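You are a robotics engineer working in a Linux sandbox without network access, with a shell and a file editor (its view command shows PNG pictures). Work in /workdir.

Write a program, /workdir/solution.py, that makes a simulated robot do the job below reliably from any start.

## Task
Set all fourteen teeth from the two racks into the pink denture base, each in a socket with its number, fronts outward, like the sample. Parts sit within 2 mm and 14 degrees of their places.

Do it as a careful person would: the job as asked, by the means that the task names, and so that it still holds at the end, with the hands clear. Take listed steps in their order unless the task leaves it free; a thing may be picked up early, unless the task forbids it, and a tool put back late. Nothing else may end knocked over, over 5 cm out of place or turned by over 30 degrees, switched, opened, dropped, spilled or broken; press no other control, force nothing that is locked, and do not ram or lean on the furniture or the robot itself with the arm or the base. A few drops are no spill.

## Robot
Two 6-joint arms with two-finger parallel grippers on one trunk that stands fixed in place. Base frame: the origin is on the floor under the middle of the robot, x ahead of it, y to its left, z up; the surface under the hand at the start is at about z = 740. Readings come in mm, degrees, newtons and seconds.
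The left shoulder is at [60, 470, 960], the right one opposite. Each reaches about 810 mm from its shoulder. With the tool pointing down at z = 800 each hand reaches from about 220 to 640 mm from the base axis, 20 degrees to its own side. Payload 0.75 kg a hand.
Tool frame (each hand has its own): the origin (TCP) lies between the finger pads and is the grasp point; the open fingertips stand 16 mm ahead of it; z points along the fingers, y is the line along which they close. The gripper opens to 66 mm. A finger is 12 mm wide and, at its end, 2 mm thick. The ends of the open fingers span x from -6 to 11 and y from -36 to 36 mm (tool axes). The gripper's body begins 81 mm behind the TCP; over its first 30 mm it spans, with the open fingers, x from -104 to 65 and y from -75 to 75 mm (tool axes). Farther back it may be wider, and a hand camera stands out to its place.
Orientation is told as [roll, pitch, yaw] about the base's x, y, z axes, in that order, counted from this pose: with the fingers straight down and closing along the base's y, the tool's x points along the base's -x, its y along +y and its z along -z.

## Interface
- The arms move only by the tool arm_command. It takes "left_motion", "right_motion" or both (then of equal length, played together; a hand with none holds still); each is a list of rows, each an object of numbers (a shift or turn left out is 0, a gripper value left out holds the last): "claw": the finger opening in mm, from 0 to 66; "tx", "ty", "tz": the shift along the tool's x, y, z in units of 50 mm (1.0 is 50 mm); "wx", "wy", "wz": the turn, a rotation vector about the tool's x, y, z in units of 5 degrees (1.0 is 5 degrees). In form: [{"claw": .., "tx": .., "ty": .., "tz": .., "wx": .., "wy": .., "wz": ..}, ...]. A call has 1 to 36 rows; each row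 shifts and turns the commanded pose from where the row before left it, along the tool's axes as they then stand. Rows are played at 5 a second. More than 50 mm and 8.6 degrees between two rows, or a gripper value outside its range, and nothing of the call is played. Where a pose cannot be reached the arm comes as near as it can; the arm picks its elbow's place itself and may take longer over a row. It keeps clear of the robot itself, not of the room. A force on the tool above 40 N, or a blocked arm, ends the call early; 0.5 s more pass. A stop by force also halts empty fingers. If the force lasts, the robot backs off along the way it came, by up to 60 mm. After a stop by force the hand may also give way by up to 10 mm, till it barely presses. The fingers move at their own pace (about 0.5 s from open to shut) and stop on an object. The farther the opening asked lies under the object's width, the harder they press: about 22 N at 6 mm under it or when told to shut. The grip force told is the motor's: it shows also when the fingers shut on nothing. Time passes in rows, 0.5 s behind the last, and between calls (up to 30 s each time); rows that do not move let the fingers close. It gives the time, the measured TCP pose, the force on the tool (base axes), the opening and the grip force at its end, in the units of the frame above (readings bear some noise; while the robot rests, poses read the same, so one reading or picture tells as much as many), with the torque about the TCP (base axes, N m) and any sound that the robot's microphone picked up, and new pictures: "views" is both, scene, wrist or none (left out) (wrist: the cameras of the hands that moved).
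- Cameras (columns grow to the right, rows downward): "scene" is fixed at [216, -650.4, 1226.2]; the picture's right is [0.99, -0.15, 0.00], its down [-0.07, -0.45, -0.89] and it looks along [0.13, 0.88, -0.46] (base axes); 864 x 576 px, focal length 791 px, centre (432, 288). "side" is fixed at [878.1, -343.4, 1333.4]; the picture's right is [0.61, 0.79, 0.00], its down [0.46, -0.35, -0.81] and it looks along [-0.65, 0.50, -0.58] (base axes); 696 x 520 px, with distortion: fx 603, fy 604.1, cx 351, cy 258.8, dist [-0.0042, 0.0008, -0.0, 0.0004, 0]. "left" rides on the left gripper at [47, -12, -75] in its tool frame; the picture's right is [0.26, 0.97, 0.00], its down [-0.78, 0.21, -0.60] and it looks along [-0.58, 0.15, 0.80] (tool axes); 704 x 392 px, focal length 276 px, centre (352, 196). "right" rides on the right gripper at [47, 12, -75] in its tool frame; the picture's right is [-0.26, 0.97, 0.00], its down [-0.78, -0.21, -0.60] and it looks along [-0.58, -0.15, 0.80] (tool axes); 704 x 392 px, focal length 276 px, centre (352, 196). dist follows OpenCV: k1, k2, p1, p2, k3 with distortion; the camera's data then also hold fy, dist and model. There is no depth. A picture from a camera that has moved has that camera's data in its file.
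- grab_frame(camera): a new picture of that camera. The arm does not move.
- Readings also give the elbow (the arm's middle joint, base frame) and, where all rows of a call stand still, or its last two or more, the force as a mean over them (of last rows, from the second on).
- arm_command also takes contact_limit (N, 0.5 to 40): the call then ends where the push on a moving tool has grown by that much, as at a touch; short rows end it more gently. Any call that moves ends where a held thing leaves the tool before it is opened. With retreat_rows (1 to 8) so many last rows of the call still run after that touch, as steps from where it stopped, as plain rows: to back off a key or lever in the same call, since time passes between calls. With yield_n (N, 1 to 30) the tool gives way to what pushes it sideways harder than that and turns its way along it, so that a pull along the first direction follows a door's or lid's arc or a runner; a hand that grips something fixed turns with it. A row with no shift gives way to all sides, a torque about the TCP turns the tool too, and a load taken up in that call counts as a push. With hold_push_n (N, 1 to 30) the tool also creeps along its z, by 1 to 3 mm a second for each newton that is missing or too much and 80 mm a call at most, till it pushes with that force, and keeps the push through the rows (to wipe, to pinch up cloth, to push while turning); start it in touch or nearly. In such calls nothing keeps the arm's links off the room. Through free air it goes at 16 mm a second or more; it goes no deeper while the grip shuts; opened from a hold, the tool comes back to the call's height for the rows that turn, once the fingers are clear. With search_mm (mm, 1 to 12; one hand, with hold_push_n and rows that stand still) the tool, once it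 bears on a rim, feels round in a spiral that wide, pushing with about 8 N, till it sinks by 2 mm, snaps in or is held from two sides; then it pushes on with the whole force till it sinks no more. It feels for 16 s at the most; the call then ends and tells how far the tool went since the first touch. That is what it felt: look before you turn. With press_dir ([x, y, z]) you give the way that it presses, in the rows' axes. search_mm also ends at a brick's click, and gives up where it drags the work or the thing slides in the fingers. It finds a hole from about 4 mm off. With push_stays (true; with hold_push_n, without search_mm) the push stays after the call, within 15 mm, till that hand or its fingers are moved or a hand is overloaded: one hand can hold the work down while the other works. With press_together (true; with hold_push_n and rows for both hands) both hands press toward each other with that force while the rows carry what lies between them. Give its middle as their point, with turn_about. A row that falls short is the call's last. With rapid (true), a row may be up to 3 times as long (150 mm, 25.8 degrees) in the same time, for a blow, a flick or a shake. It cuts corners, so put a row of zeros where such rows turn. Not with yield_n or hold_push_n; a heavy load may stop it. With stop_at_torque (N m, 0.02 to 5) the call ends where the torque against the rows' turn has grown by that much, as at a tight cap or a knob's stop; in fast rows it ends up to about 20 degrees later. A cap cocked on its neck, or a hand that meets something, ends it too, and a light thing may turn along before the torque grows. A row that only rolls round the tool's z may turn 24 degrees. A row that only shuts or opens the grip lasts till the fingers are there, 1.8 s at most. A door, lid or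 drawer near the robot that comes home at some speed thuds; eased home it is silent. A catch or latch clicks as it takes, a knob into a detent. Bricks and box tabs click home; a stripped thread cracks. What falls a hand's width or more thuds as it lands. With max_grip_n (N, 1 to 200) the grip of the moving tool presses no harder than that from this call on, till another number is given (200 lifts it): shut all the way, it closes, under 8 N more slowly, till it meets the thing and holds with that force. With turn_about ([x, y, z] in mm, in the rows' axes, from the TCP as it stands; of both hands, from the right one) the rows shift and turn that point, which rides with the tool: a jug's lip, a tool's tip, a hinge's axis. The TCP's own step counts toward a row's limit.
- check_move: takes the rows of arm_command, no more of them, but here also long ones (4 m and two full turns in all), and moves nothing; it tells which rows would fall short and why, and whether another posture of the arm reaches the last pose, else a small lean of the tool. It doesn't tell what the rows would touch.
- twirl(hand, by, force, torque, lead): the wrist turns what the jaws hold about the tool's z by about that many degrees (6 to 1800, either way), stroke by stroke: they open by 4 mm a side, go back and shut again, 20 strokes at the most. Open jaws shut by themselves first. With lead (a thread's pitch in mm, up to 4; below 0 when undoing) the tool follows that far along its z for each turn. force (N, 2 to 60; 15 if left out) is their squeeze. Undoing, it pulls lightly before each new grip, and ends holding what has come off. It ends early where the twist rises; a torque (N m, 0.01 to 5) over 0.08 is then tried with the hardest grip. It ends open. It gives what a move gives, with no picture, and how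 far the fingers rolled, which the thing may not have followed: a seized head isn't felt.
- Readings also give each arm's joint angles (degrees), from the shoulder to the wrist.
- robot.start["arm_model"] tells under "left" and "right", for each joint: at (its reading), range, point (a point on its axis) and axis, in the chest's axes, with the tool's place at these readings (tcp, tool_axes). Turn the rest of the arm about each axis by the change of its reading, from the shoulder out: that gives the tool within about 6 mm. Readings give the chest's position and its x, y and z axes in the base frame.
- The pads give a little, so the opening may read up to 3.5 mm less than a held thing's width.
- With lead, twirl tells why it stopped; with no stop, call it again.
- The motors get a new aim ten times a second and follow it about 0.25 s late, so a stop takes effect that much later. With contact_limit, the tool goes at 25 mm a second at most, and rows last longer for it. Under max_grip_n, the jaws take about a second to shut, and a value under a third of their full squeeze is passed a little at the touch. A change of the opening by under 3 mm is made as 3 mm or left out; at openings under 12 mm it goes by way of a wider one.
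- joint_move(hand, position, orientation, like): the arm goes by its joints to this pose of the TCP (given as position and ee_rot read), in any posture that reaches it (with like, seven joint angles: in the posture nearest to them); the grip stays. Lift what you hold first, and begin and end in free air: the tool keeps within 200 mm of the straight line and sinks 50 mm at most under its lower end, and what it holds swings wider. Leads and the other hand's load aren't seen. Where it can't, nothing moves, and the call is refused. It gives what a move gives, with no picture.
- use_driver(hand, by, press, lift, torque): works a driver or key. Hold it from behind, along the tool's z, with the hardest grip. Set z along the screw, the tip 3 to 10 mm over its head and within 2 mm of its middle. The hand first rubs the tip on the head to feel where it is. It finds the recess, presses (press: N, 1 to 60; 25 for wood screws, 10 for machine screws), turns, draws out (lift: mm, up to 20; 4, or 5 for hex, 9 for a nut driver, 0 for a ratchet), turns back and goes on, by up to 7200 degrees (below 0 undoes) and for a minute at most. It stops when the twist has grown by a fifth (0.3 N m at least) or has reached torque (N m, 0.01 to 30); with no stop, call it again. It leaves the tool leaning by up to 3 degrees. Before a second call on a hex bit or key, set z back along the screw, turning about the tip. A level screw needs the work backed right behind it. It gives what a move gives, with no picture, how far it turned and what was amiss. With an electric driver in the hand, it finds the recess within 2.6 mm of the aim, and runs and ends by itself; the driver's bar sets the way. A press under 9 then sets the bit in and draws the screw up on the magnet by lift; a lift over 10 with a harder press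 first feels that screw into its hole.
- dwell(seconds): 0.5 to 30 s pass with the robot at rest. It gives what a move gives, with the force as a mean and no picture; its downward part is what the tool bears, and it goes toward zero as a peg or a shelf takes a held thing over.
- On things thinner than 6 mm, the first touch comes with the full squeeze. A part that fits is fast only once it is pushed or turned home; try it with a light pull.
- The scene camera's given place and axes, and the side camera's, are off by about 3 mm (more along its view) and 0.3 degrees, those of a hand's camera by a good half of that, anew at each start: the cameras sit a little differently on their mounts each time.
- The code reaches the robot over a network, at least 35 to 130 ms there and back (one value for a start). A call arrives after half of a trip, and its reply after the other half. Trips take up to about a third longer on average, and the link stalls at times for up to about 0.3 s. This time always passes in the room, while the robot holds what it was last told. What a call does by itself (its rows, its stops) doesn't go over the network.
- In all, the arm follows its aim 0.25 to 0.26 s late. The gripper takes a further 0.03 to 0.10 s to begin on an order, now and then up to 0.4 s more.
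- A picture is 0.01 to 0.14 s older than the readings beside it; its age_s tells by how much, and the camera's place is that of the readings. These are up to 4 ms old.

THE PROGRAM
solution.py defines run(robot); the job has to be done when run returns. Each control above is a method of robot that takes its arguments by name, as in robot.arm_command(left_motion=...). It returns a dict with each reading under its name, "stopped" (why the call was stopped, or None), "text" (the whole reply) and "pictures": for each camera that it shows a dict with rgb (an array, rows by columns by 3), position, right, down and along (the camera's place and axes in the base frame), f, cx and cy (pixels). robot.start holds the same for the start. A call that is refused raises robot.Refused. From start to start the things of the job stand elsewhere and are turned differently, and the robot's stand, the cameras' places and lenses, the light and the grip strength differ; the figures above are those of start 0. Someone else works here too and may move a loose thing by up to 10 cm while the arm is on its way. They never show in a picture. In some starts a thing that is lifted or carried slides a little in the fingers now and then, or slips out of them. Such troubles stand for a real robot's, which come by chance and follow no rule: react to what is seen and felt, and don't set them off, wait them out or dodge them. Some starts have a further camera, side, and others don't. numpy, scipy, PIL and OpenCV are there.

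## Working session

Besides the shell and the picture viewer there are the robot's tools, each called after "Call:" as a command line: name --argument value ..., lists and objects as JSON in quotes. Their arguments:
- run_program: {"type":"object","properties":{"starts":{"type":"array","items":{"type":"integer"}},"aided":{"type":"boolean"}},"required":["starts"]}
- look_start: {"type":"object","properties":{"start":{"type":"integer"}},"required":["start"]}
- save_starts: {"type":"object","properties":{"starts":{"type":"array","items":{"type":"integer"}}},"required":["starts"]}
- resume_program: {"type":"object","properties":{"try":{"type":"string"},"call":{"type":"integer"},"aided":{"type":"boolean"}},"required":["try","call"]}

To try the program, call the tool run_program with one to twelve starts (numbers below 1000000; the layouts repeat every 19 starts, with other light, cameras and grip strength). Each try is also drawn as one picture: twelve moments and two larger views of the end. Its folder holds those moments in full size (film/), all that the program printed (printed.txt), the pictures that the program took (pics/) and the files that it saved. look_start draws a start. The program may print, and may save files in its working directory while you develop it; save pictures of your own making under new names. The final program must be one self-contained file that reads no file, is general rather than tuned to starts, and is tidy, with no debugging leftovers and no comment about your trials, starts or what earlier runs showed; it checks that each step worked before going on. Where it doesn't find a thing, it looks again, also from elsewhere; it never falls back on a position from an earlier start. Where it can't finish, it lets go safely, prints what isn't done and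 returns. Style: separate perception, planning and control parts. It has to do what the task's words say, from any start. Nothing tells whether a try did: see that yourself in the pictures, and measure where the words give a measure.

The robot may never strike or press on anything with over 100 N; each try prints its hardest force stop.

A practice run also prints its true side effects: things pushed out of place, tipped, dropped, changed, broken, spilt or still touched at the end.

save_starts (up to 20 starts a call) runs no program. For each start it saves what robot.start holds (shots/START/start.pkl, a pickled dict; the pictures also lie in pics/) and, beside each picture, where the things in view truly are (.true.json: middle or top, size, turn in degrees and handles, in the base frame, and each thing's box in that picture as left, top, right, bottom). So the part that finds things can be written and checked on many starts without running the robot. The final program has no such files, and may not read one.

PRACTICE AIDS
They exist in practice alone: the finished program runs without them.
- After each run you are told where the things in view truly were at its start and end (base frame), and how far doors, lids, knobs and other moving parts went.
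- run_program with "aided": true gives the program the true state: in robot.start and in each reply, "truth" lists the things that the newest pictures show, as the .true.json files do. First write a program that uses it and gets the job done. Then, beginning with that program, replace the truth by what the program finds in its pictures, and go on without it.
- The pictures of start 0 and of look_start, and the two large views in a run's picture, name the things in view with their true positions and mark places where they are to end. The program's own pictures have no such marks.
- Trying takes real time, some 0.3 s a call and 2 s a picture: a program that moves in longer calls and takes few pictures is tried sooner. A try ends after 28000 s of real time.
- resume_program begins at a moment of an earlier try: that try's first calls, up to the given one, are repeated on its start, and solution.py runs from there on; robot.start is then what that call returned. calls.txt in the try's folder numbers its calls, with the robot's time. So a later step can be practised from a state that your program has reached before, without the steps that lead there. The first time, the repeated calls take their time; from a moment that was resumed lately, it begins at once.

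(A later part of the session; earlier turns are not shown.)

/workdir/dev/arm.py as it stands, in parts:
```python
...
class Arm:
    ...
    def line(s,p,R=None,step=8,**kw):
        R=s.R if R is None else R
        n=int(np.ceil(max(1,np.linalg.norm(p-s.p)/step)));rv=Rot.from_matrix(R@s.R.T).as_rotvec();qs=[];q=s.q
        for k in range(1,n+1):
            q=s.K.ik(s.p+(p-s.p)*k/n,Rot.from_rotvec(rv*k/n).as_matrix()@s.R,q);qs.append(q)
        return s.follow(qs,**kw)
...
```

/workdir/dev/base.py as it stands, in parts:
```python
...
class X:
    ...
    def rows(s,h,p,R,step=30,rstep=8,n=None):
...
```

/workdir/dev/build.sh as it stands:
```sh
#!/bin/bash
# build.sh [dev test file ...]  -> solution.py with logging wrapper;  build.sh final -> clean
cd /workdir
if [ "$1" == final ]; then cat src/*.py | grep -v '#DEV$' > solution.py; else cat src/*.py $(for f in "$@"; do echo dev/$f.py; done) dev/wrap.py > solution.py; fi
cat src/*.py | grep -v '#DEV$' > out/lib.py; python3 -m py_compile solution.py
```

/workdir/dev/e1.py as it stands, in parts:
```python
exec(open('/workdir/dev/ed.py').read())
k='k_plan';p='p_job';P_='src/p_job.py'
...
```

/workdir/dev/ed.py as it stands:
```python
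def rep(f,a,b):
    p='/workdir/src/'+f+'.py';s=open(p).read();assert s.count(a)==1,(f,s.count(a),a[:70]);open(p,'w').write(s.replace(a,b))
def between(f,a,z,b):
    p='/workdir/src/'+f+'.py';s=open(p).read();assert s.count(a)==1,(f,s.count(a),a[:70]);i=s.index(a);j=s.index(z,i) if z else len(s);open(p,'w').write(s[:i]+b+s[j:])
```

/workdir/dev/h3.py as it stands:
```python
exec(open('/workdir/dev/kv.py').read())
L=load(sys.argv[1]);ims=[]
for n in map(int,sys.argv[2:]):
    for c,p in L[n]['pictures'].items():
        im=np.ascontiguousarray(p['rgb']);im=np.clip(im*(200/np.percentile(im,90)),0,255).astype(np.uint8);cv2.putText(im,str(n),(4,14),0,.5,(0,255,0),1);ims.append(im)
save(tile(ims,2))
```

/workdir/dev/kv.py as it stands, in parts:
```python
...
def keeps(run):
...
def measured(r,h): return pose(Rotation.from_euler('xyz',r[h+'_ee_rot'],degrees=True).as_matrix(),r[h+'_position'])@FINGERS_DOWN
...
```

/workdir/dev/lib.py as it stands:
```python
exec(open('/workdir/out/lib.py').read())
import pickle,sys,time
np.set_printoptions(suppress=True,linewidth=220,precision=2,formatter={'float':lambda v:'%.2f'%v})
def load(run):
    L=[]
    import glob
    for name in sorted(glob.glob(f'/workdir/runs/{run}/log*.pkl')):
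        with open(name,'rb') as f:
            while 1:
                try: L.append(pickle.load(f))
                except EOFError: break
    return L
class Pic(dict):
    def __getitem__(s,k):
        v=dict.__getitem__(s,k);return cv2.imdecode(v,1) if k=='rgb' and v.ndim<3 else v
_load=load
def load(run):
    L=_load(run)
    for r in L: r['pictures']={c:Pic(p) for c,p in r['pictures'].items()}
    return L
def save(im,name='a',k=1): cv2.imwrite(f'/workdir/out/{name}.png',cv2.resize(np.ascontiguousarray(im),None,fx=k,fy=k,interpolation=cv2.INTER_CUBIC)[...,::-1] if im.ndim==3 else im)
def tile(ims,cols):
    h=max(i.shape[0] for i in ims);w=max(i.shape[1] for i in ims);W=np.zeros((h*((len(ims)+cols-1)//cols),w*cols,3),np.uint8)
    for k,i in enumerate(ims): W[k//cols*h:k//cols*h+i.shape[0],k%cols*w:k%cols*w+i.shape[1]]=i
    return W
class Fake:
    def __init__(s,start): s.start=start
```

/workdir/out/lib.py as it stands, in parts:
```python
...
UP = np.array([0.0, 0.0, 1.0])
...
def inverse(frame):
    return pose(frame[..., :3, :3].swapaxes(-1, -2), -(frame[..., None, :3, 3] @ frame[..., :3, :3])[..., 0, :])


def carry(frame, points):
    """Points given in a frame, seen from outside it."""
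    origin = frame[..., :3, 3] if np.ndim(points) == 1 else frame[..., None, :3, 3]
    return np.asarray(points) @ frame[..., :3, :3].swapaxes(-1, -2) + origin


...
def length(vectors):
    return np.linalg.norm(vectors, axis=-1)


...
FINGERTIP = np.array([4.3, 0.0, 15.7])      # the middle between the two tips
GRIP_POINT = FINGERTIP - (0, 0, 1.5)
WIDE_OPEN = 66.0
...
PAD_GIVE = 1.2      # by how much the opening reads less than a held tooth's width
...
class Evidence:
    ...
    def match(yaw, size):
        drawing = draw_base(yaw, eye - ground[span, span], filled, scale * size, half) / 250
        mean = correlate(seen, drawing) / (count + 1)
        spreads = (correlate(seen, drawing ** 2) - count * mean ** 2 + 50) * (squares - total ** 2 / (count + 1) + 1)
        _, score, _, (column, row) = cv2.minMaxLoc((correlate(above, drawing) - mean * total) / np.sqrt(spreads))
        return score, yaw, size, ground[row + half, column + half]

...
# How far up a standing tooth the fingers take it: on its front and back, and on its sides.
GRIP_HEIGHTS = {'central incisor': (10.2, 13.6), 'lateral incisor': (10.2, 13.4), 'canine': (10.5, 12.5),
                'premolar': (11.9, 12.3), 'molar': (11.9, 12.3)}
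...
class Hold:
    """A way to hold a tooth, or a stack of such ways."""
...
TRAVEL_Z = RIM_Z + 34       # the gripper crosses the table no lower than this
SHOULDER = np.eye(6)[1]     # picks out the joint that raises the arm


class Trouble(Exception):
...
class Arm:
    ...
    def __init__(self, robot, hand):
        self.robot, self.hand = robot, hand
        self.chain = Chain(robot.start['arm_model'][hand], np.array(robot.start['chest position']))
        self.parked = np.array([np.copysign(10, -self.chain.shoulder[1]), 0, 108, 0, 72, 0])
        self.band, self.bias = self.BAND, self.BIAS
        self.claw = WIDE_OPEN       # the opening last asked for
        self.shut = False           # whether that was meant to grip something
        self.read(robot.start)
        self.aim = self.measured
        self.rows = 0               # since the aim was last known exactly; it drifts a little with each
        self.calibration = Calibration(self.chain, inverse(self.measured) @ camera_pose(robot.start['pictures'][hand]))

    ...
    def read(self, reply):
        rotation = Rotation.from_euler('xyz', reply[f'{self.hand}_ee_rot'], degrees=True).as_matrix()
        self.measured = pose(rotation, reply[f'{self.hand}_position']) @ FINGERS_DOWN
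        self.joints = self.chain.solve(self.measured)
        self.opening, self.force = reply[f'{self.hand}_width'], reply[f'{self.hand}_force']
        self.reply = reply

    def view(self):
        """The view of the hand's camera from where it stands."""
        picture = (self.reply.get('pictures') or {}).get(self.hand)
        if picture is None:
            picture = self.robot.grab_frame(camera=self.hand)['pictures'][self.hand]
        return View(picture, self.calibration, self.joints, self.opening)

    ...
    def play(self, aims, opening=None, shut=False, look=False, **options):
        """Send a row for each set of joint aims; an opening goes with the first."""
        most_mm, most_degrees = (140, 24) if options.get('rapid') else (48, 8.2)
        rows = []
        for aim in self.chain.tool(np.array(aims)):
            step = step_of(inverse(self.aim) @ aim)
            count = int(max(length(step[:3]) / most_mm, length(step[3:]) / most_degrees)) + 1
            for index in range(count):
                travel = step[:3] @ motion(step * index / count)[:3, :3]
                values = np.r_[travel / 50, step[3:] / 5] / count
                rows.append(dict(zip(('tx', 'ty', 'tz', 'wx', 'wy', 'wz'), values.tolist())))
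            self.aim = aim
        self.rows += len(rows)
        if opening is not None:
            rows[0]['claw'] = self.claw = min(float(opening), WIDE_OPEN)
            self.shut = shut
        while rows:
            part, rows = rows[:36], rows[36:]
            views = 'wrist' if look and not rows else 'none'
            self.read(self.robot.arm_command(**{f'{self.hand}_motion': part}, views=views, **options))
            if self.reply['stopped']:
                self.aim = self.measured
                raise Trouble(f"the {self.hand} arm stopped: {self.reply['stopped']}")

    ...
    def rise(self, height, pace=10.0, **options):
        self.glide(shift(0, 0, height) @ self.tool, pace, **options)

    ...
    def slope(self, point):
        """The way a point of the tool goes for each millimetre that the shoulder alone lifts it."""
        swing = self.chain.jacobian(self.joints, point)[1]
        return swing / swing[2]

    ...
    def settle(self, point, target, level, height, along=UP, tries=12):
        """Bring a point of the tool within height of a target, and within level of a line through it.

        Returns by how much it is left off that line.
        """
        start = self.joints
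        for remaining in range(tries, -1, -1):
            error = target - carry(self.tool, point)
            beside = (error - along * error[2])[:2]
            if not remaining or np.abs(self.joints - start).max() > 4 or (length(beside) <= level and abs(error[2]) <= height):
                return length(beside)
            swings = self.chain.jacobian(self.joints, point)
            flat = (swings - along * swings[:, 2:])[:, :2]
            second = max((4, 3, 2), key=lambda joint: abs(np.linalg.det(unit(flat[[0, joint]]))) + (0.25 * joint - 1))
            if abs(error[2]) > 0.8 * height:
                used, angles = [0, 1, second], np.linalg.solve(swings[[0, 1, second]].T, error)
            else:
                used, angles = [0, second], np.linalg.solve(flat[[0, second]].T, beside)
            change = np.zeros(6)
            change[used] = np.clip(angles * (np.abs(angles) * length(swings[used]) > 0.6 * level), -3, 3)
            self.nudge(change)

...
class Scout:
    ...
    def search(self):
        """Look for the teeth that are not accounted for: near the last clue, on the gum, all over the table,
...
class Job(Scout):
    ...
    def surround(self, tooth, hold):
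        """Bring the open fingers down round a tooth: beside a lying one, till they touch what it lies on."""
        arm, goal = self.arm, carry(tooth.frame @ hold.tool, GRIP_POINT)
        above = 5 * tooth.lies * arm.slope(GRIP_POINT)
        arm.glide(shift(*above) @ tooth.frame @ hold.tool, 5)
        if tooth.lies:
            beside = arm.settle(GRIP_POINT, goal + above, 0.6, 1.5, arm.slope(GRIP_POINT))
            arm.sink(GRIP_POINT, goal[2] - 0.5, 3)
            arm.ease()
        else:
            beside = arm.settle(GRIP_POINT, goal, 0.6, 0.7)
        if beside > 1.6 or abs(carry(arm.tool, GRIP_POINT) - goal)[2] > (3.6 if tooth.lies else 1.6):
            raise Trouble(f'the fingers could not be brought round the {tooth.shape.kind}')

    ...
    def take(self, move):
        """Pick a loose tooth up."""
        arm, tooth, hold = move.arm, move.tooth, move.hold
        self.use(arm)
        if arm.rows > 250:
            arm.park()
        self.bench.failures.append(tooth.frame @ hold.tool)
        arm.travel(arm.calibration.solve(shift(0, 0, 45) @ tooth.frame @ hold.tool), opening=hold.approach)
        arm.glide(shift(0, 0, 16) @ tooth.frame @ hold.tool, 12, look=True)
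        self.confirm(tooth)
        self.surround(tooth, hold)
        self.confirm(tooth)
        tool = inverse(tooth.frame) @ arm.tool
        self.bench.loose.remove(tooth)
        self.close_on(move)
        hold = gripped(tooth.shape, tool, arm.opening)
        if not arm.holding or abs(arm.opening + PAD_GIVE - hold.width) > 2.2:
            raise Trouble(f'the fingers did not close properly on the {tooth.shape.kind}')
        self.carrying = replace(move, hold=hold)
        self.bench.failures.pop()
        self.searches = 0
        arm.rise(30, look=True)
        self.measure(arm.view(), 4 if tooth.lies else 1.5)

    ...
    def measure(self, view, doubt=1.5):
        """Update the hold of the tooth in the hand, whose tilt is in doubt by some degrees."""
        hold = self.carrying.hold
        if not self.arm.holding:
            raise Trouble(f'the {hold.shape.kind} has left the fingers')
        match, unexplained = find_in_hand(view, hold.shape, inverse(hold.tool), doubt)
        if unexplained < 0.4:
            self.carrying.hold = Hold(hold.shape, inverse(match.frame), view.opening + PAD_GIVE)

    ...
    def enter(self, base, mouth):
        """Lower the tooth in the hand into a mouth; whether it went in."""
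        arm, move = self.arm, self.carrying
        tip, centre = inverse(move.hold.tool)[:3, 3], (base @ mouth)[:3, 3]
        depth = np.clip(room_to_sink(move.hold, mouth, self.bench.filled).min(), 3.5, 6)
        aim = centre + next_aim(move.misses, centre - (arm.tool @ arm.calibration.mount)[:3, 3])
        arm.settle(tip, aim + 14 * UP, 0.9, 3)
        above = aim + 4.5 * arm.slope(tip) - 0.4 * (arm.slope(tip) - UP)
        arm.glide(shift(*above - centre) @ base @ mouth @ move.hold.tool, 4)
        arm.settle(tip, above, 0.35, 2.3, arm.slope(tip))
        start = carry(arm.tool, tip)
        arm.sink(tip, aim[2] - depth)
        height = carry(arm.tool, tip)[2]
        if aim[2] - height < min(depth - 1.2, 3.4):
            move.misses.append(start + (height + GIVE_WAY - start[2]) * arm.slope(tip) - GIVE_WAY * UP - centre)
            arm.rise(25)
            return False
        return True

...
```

```bash
cd /workdir; export OMP_NUM_THREADS=1; python3 - <<'E'
import re,glob,numpy as np
S=[];N=[]
for f in sorted(glob.glob('/workdir/runs/02[12]*/out.txt')):
    seq=[];n0=None
    for l in open(f):
        m=re.match(r'#(\d+) \S+ free',l)
        if m: n0=int(m[1])
        m=re.match(r'#(\d+) \S+ +sink (\S+) (\S+) F(\S+)',l)
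        if m:
            if not seq and n0: N.append(int(m[1])-n0-3)
            seq.append([float(x) for x in m.groups()[1:]]);continue
        if seq and 'sunk' in l: S.append(np.array(seq))
        if seq: n0=None
        seq=[]
for k in (1,2):
    d=np.array([(s[k-1,0]-s[k,0])-(s[k-1,1]-s[k,1]) for s in S if len(s)>k and s[k-1,0]>(6 if k==1 else 3.5)])
    print(k,len(d),'moved-asked',np.percentile(d,[2,10,25,50,75,90,98]).round(1))
print('nudges at insertion',np.bincount(np.clip(N,0,30)))
E
python3 dev/h3.py 022_start49 337 351; grep -E "^#(33[5-9]|35[0-9]|36[0-9]) " runs/022_start49/out.txt | cut -c1-170
```

```text
1 232 moved-asked [-3.4 -2.3 -1.2 -0.2  0.8  1.6  2.9]
2 180 moved-asked [-3.  -2.8 -2.  -1.  -0.1  0.9  2.2]
nudges at insertion [10 18 23 24 34 24 31 20 14 12  3  4  7  5  3  0  1]
#335 t714 sight 0.92 0.39 [0.2 -0.2 0.0 -0.0 0.0 -0.9]
#335 t714 seats 3 6 right 2 []
#335 t714 inspected | TRUE molar d[1.3 -4.1 -0.1] yaw 159 tilt 0
#335 t714 ----- molar [439.0 122.3 747.7] for 7 left left lean 22 skew 0  w 9.8
#337 t719 confirm u 0.18 [0.2 0.8 0.0 0.0 0.0 -0.9]
#350 t736 settled [3.1 -0.6 5.1]
#350 t736 TROUBLE the fingers could not be brought round the molar
#354 t743 ----- lateral incisor [540.9 243.1 748.1] for 2 left left lean 15 skew 0  w 5.4
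#356 t749 confirm u 0.14 [-0.1 -0.0 -0.0 0.0 0.0 -0.1]
#359 t753 settled [-0.1 -0.0 -0.3]
#360 t753 confirm u 0.17 [-0.4 -0.1 -0.0 0.0 0.0 -0.1]
#361 t755 gripped 3.7 4.2 4.2
#362 t756 in hand u 0.10 [-0.1 0.0 -0.2 -1.4 0.3 0.8] tip [0.0 0.4 -0.2] w 3.7 tilt 2 | TRUE lateral d[3.0 -5.4 0.0] yaw -3 tilt 2
#363 t760 slid? u 0.12 0.12 [-0.1 0.1 -0.0 -2.4 1.4 -2.5]
#363 t760 in hand u 0.12 [-0.1 0.1 -0.1 -1.1 0.8 -0.9] tip [0.1 0.1 -0.2] w 3.7 tilt 7 | TRUE lateral d[1.0 -4.4 -0.6] yaw -133 tilt 6
#363 t760 sight 0.93 0.31 [0.3 0.1 0.0 0.0 0.0 1.1]
#363 t760 free 0.00
#365 t764 sight 0.88 0.46 [-0.5 -0.1 0.0 0.0 0.0 -0.4]
```

View /workdir/out/a.png

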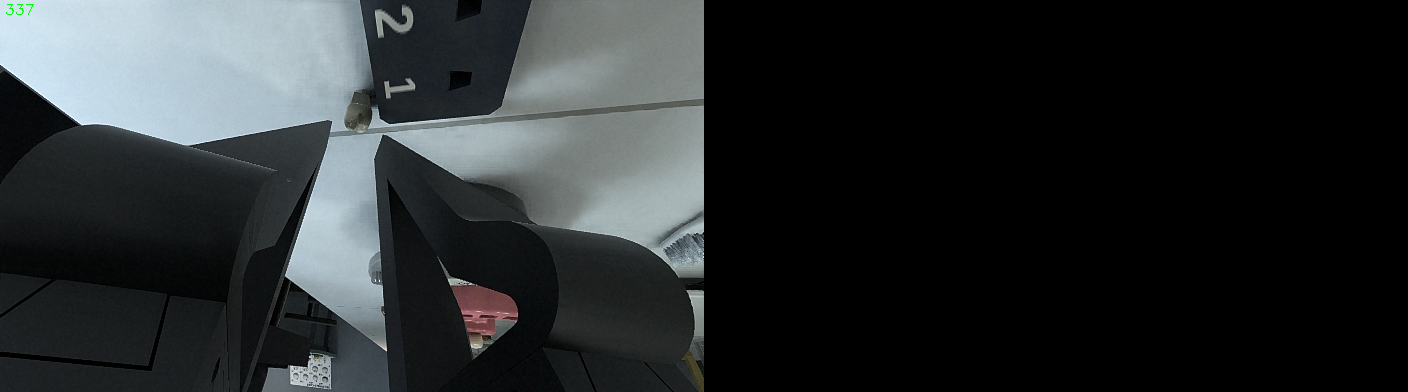

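```bash
cd /workdir; cat > dev/s3.py <<'E'
exec(open('/workdir/dev/kv.py').read())
import re
out=[]
for r in sys.argv[1:]:
    L,K,ch=keeps(r);cur=None
    for l in open('/workdir/runs/'+r+'/out.txt'):
        m=re.search(r'----- (\w+).* for \d \w+ (\w+) lean (\S+) skew (\S+) (rolling)?',l)
        if m: cur=dict(kind=m[1],hand=m[2],lean=int(m[3]),skew=int(m[4]),roll=bool(m[5]))
        m=re.search(r'settled \[(.*)\]',l)
        if m and cur: cur['set']=float(m[1].split()[2])
        m=re.match(r'#(\d+) \S+ gripped (\S+) (\S+) (\S+)',l)
        if m and cur and abs(cur['lean'])<50 and cur['roll']:
            n=int(m[1]);h=cur['hand'];p=n-1
            while h+'_position' not in L[p]: p-=1
            dz=carry(measured(L[n],h),FINGERTIP)[2]-carry(measured(L[p],h),FINGERTIP)[2]
            out.append((cur['kind'],cur['set'],cur['lean'],cur['skew'],float(m[2]),float(m[3]),float(m[4]),round(dz,1),round(L[n][h+'_grasp_force']),r[4:],n))
for o in sorted(out):
    if o[1]>0.05 or o[7]>0.4: print(*o)
E
export OMP_NUM_THREADS=1; python3 dev/s3.py $(cd runs; ls -d 02[12]*)
```

```text
canine -0.3 22 15 5.8 5.8 5.8 0.7 33 start49 415
canine 0.1 0 0 5.4 5.7 5.7 0.2 28 start41 490
canine 0.1 34 15 5.6 5.7 5.7 0.7 25 start36 560
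canine 0.2 15 0 5.5 5.7 5.7 -0.1 28 start30 320
canine 0.3 8 0 5.1 5.7 5.7 0.0 33 start32 229
canine 0.3 8 0 5.4 5.7 5.7 1.0 34 start32 308
canine 0.3 15 0 5.6 5.7 5.7 0.1 33 start43 195
canine 0.4 15 0 5.4 5.7 5.7 0.0 31 start39 439
canine 0.4 22 0 5.5 5.7 5.7 0.2 33 start47 550
canine 0.4 28 0 5.6 5.6 5.7 0.0 25 start36 468
canine 0.5 8 0 5.4 5.6 5.7 0.1 33 start38 225
canine 0.5 34 15 5.9 5.7 5.7 0.1 25 start36 594
canine 0.6 8 0 5.4 5.6 5.7 0.3 33 start38 248
canine 0.6 8 0 5.5 5.6 5.7 0.5 28 start41 351
canine 1.4 34 0 5.5 5.6 5.7 0.2 33 start35 421
central -0.6 39 0 4.8 4.3 4.3 0.5 32 start43 325
central 0.1 8 0 4.7 4.3 4.3 -0.6 31 start39 327
central 0.2 8 0 4.6 4.3 4.3 0.1 30 start40 330
central 0.2 15 0 4.6 4.2 4.3 0.2 33 start37 193
central 0.2 22 0 4.8 4.3 4.3 0.1 33 start43 217
central 0.4 39 0 0.0 4.3 4.3 1.3 25 start47 434
central 0.5 8 0 4.7 4.2 4.3 0.1 33 start35 330
central 0.5 8 0 4.7 4.2 4.3 0.6 33 start38 121
central 0.5 8 0 4.8 4.2 4.3 -0.1 32 start29 353
central 0.5 8 0 4.8 4.2 4.3 0.2 28 start41 384
central 0.5 28 0 4.8 4.2 4.3 0.5 33 start49 450
central 0.5 44 30 5.4 5.8 5.9 1.0 33 start49 394
central 0.7 8 0 4.7 4.2 4.3 0.3 33 start38 152
central 1.9 40 10 5.0 4.4 4.7 0.1 10 start47 473
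lateral -0.6 22 0 4.5 4.7 4.7 1.0 33 start42 134
lateral -0.5 -42 15 4.6 4.7 4.7 0.9 33 start43 267
lateral -0.0 8 0 4.6 4.6 4.7 1.9 32 start39 405
lateral 0.2 34 0 4.5 4.6 4.7 0.3 33 start50 360
lateral 0.3 8 0 4.6 4.6 4.7 0.1 33 start29 386
lateral 0.3 15 0 4.6 4.6 4.7 -0.0 28 start30 354
lateral 0.3 22 0 4.7 4.7 4.7 0.1 33 start38 178
lateral 0.4 8 0 4.7 4.6 4.7 0.1 33 start35 381
lateral 0.4 22 0 4.5 4.4 4.7 -0.1 34 start42 196
lateral 0.4 28 0 4.6 4.6 4.7 0.3 25 start36 417
lateral 0.5 15 0 4.6 4.4 4.7 0.1 33 start43 288
lateral 0.5 15 15 4.6 4.8 4.8 -0.0 33 start29 258
lateral 0.6 8 0 4.4 4.4 4.7 0.0 33 start35 301
lateral 0.6 22 0 0.0 3.9 4.7 8.0 25 start47 359
lateral 0.6 22 0 4.4 4.6 4.7 0.1 33 start49 120
```

```bash
cd /workdir; python3 - <<'E'
exec(open('/workdir/dev/ed.py').read())
rep('m_arm',"""SHOULDER = np.eye(6)[1]     # picks out the joint that raises the arm
""","""SHOULDER = np.eye(6)[1]     # picks out the joint that raises the arm
LIGHT_GRIP, FULL_GRIP = 9, 200      # limits in newtons
""")
rep('m_arm',"""        self.read(robot.start)
        self.aim = self.measured
        self.rows = 0 ""","""        self.grip = FULL_GRIP       # how hard the fingers may squeeze until they are next moved
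        self.read(robot.start)
        self.aim = self.measured
        self.rows = 0 """)
rep('m_arm',"""        self.rows += len(rows)
        if opening is not None:
            rows[0]['claw'] = self.claw = min(float(opening), WIDE_OPEN)
            self.shut = shut
""","""        self.rows += len(rows)
        options['max_grip_n'] = self.grip
        if opening is not None:
            rows[0]['claw'] = self.claw = min(float(opening), WIDE_OPEN)
            self.shut, self.grip = shut, FULL_GRIP
""")
rep('m_arm',"""        Returns by how much it is left off that line.
        \"\"\"
        start = self.joints
        for remaining in range(tries, -1, -1):
            error = target - carry(self.tool, point)
            beside = (error - along * error[2])[:2]
            if not remaining or np.abs(self.joints - start).max() > 4 or (length(beside) <= level and abs(error[2]) <= height):
                return length(beside)
""","""        The later tries are content with less.  Returns by how much the point is left off that line.
        \"\"\"
        start = self.joints
        for done in range(tries + 1):
            error = target - carry(self.tool, point)
            beside = (error - along * error[2])[:2]
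            near = max(length(beside) / level, abs(error[2]) / height) <= max(done / 7, 1)
            if near or done == tries or np.abs(self.joints - start).max() > 4:
                return length(beside)
""")
rep('k_plan',"'central incisor': (10.2, 13.6), 'lateral incisor': (10.2, 13.4)","'central incisor': (9.9, 13.6), 'lateral incisor': (9.9, 13.4)")
rep('p_job',"""        self.carrying = replace(move, hold=hold)
        self.bench.failures.pop()
        self.searches = 0
""","""        self.carrying = replace(move, hold=replace(hold, width=arm.opening + PAD_GIVE))
        self.bench.failures.pop()
        self.searches = 0
        arm.grip = LIGHT_GRIP
""")
rep('p_job','''"""Pick a loose tooth up."""''','''"""Pick a loose tooth up.  It is carried lightly: out of a hard grip it would fly far if it slipped."""''')
rep('p_job',"Hold(hold.shape, inverse(match.frame), view.opening + PAD_GIVE)","Hold(hold.shape, inverse(match.frame), min(hold.width, view.opening + PAD_GIVE))")
rep('p_job',"""        above = aim + 4.5 * arm.slope(tip) - 0.4 * (arm.slope(tip) - UP)
""","""        arm.grip = FULL_GRIP
        above = aim + 4.5 * arm.slope(tip) - 0.4 * (arm.slope(tip) - UP)
""")
rep('p_job',"""            arm.rise(25)
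            return False""","""            arm.grip = LIGHT_GRIP
            arm.rise(25)
            return False""")
rep('p_job',"""        if beside > 1.6 or abs(carry(arm.tool, GRIP_POINT) - goal)[2] > (3.6 if tooth.lies else 1.6):
""","""        high = (carry(arm.tool, GRIP_POINT) - goal)[2]
        if beside > 1.6 or (abs(high) > 3.6 if tooth.lies else not -1.6 < high < (0.9 if hold.rolling else 1.6)):
""")
E
dev/build.sh; cat dev/g3.py | head -40; free -m
```

```text
exec(open('/workdir/dev/lib.py').read())
LAY=pickle.load(open('out/lay.pkl','rb'))
def lying_frame(t):
    sh=SHAPES[t['name']];f=turn('z',t['yaw'])@turn('x',t['tilt']);f[:3,3]=t['centre']-f[:3,2]*8;f[2,3]+=740-carry(f,sh.surface)[:,2].min();return f
for lay in eval(sys.argv[1]):
    st=pickle.load(open(f'shots/{lay}/start.pkl','rb'));arms=[Arm(Fake(st),h) for h in('left','right')];T=LAY[lay];b=next(t for t in T if 'base' in t['name'])
    z=np.zeros(MAP_POINTS.shape[:2],bool);bench=Bench(standing(*b['centre'][:2],RIM_Z,b['yaw']),z,z)
    for t in T:
        if t['name'] in SHAPES:
            m=upright(SHAPES[t['name']],t['centre'],t['yaw'])
            if t['tilt']>5: m.expected=lying_frame(t)
            else: bench.places.append(m.frame[:3,3])
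            bench.loose.append(m)
    P=Planner(arms,bench);out=[];t0=time.time();reg=0
    for step in range(30):
        if not bench.loose: break
        mv=P.next_move()
        if mv is None: out.append('STUCK %s'%[(m.shape.kind,m.middle.round()) for m in bench.loose]);break
        mouth,rest=P.destination(mv);side=('s' if abs(mv.hold.tool[1,1])<.5 else 'f')+('~%.0f'%mv.hold.skew if mv.hold.skew>2 else '')
        if mouth is not None:
            out.append('%s%s:%s%s%+.0f/%.0f'%(mv.socket.name[0],mv.socket.name[2].upper(),mv.arm.hand[0],side,mv.hold.lean,min(room_to_sink(mv.hold,mouth,bench.filled)[0],9)));bench.filled.append(mv.socket);bench.loose.remove(mv.tooth)
        elif rest is not None:
            out.append('[%s %s%s%+.0f%s]'%(mv.socket.name[0],mv.arm.hand[0],side,mv.hold.lean,' lay' if tilt_of(rest)>45 else ''));mv.tooth.expected=rest;reg+=1
            if tilt_of(rest)>140: out.append('TUMBLE');f=turn('z',heading(rest[:3,2]));f=f@turn('y',-tilt_of(rest)+82)@inverse(f)@pose(rest[:3,:3]);f[:3,3]=rest[:3,3];f[2,3]+=740-carry(f,mv.tooth.shape.surface)[:,2].min();mv.tooth.expected=f
        else: out.append('NONE');break
    print(lay,'reg',reg,'%.0fs'%(time.time()-t0),' '.join(out),flush=True)
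    if bench.loose and len(sys.argv)>2:
        for tooth,socket in P.agenda():
            holds,ground=holds_of(tooth),Ground(bench,tooth);tk=P.table_costs(holds,tooth.frame[None],ground)[...,0];on=P.socket_costs(holds,socket,ground).min(-1);tools=tooth.frame@holds.tool
            print(tooth.shape.kind,tooth.middle,socket.name,'base gap %.0f'%gap(tooth.middle,bench.base[:3,3]),[round(gap(tooth.middle,a.chain.shoulder)) for a in arms],'take',tk.min(1),'put',on.min(1))
            S=strain(arms,tools);K=ground.clearances(tools,holds.approach)[0]
            print('   reachable',[(int(a),round(holds.lean[h]),round(K[h])) for a,h in np.argwhere(S<np.inf)])
            fr,c=P.rests(tooth,holds,socket,ground);print(c.min(-1).round(),holds.lean.round(),holds.skew.round(),holds.width,bench.free_places())
            up=tilt_of(fr)<1;T=P.table_costs(holds,fr,ground);print('stand',T[...,up].min(-1),'lay',T[...,~up].min(-1))
               total        used        free      shared  buff/cache   available
Mem:            3984         348        2229          13        1643        3636
Swap:              0           0           0
```

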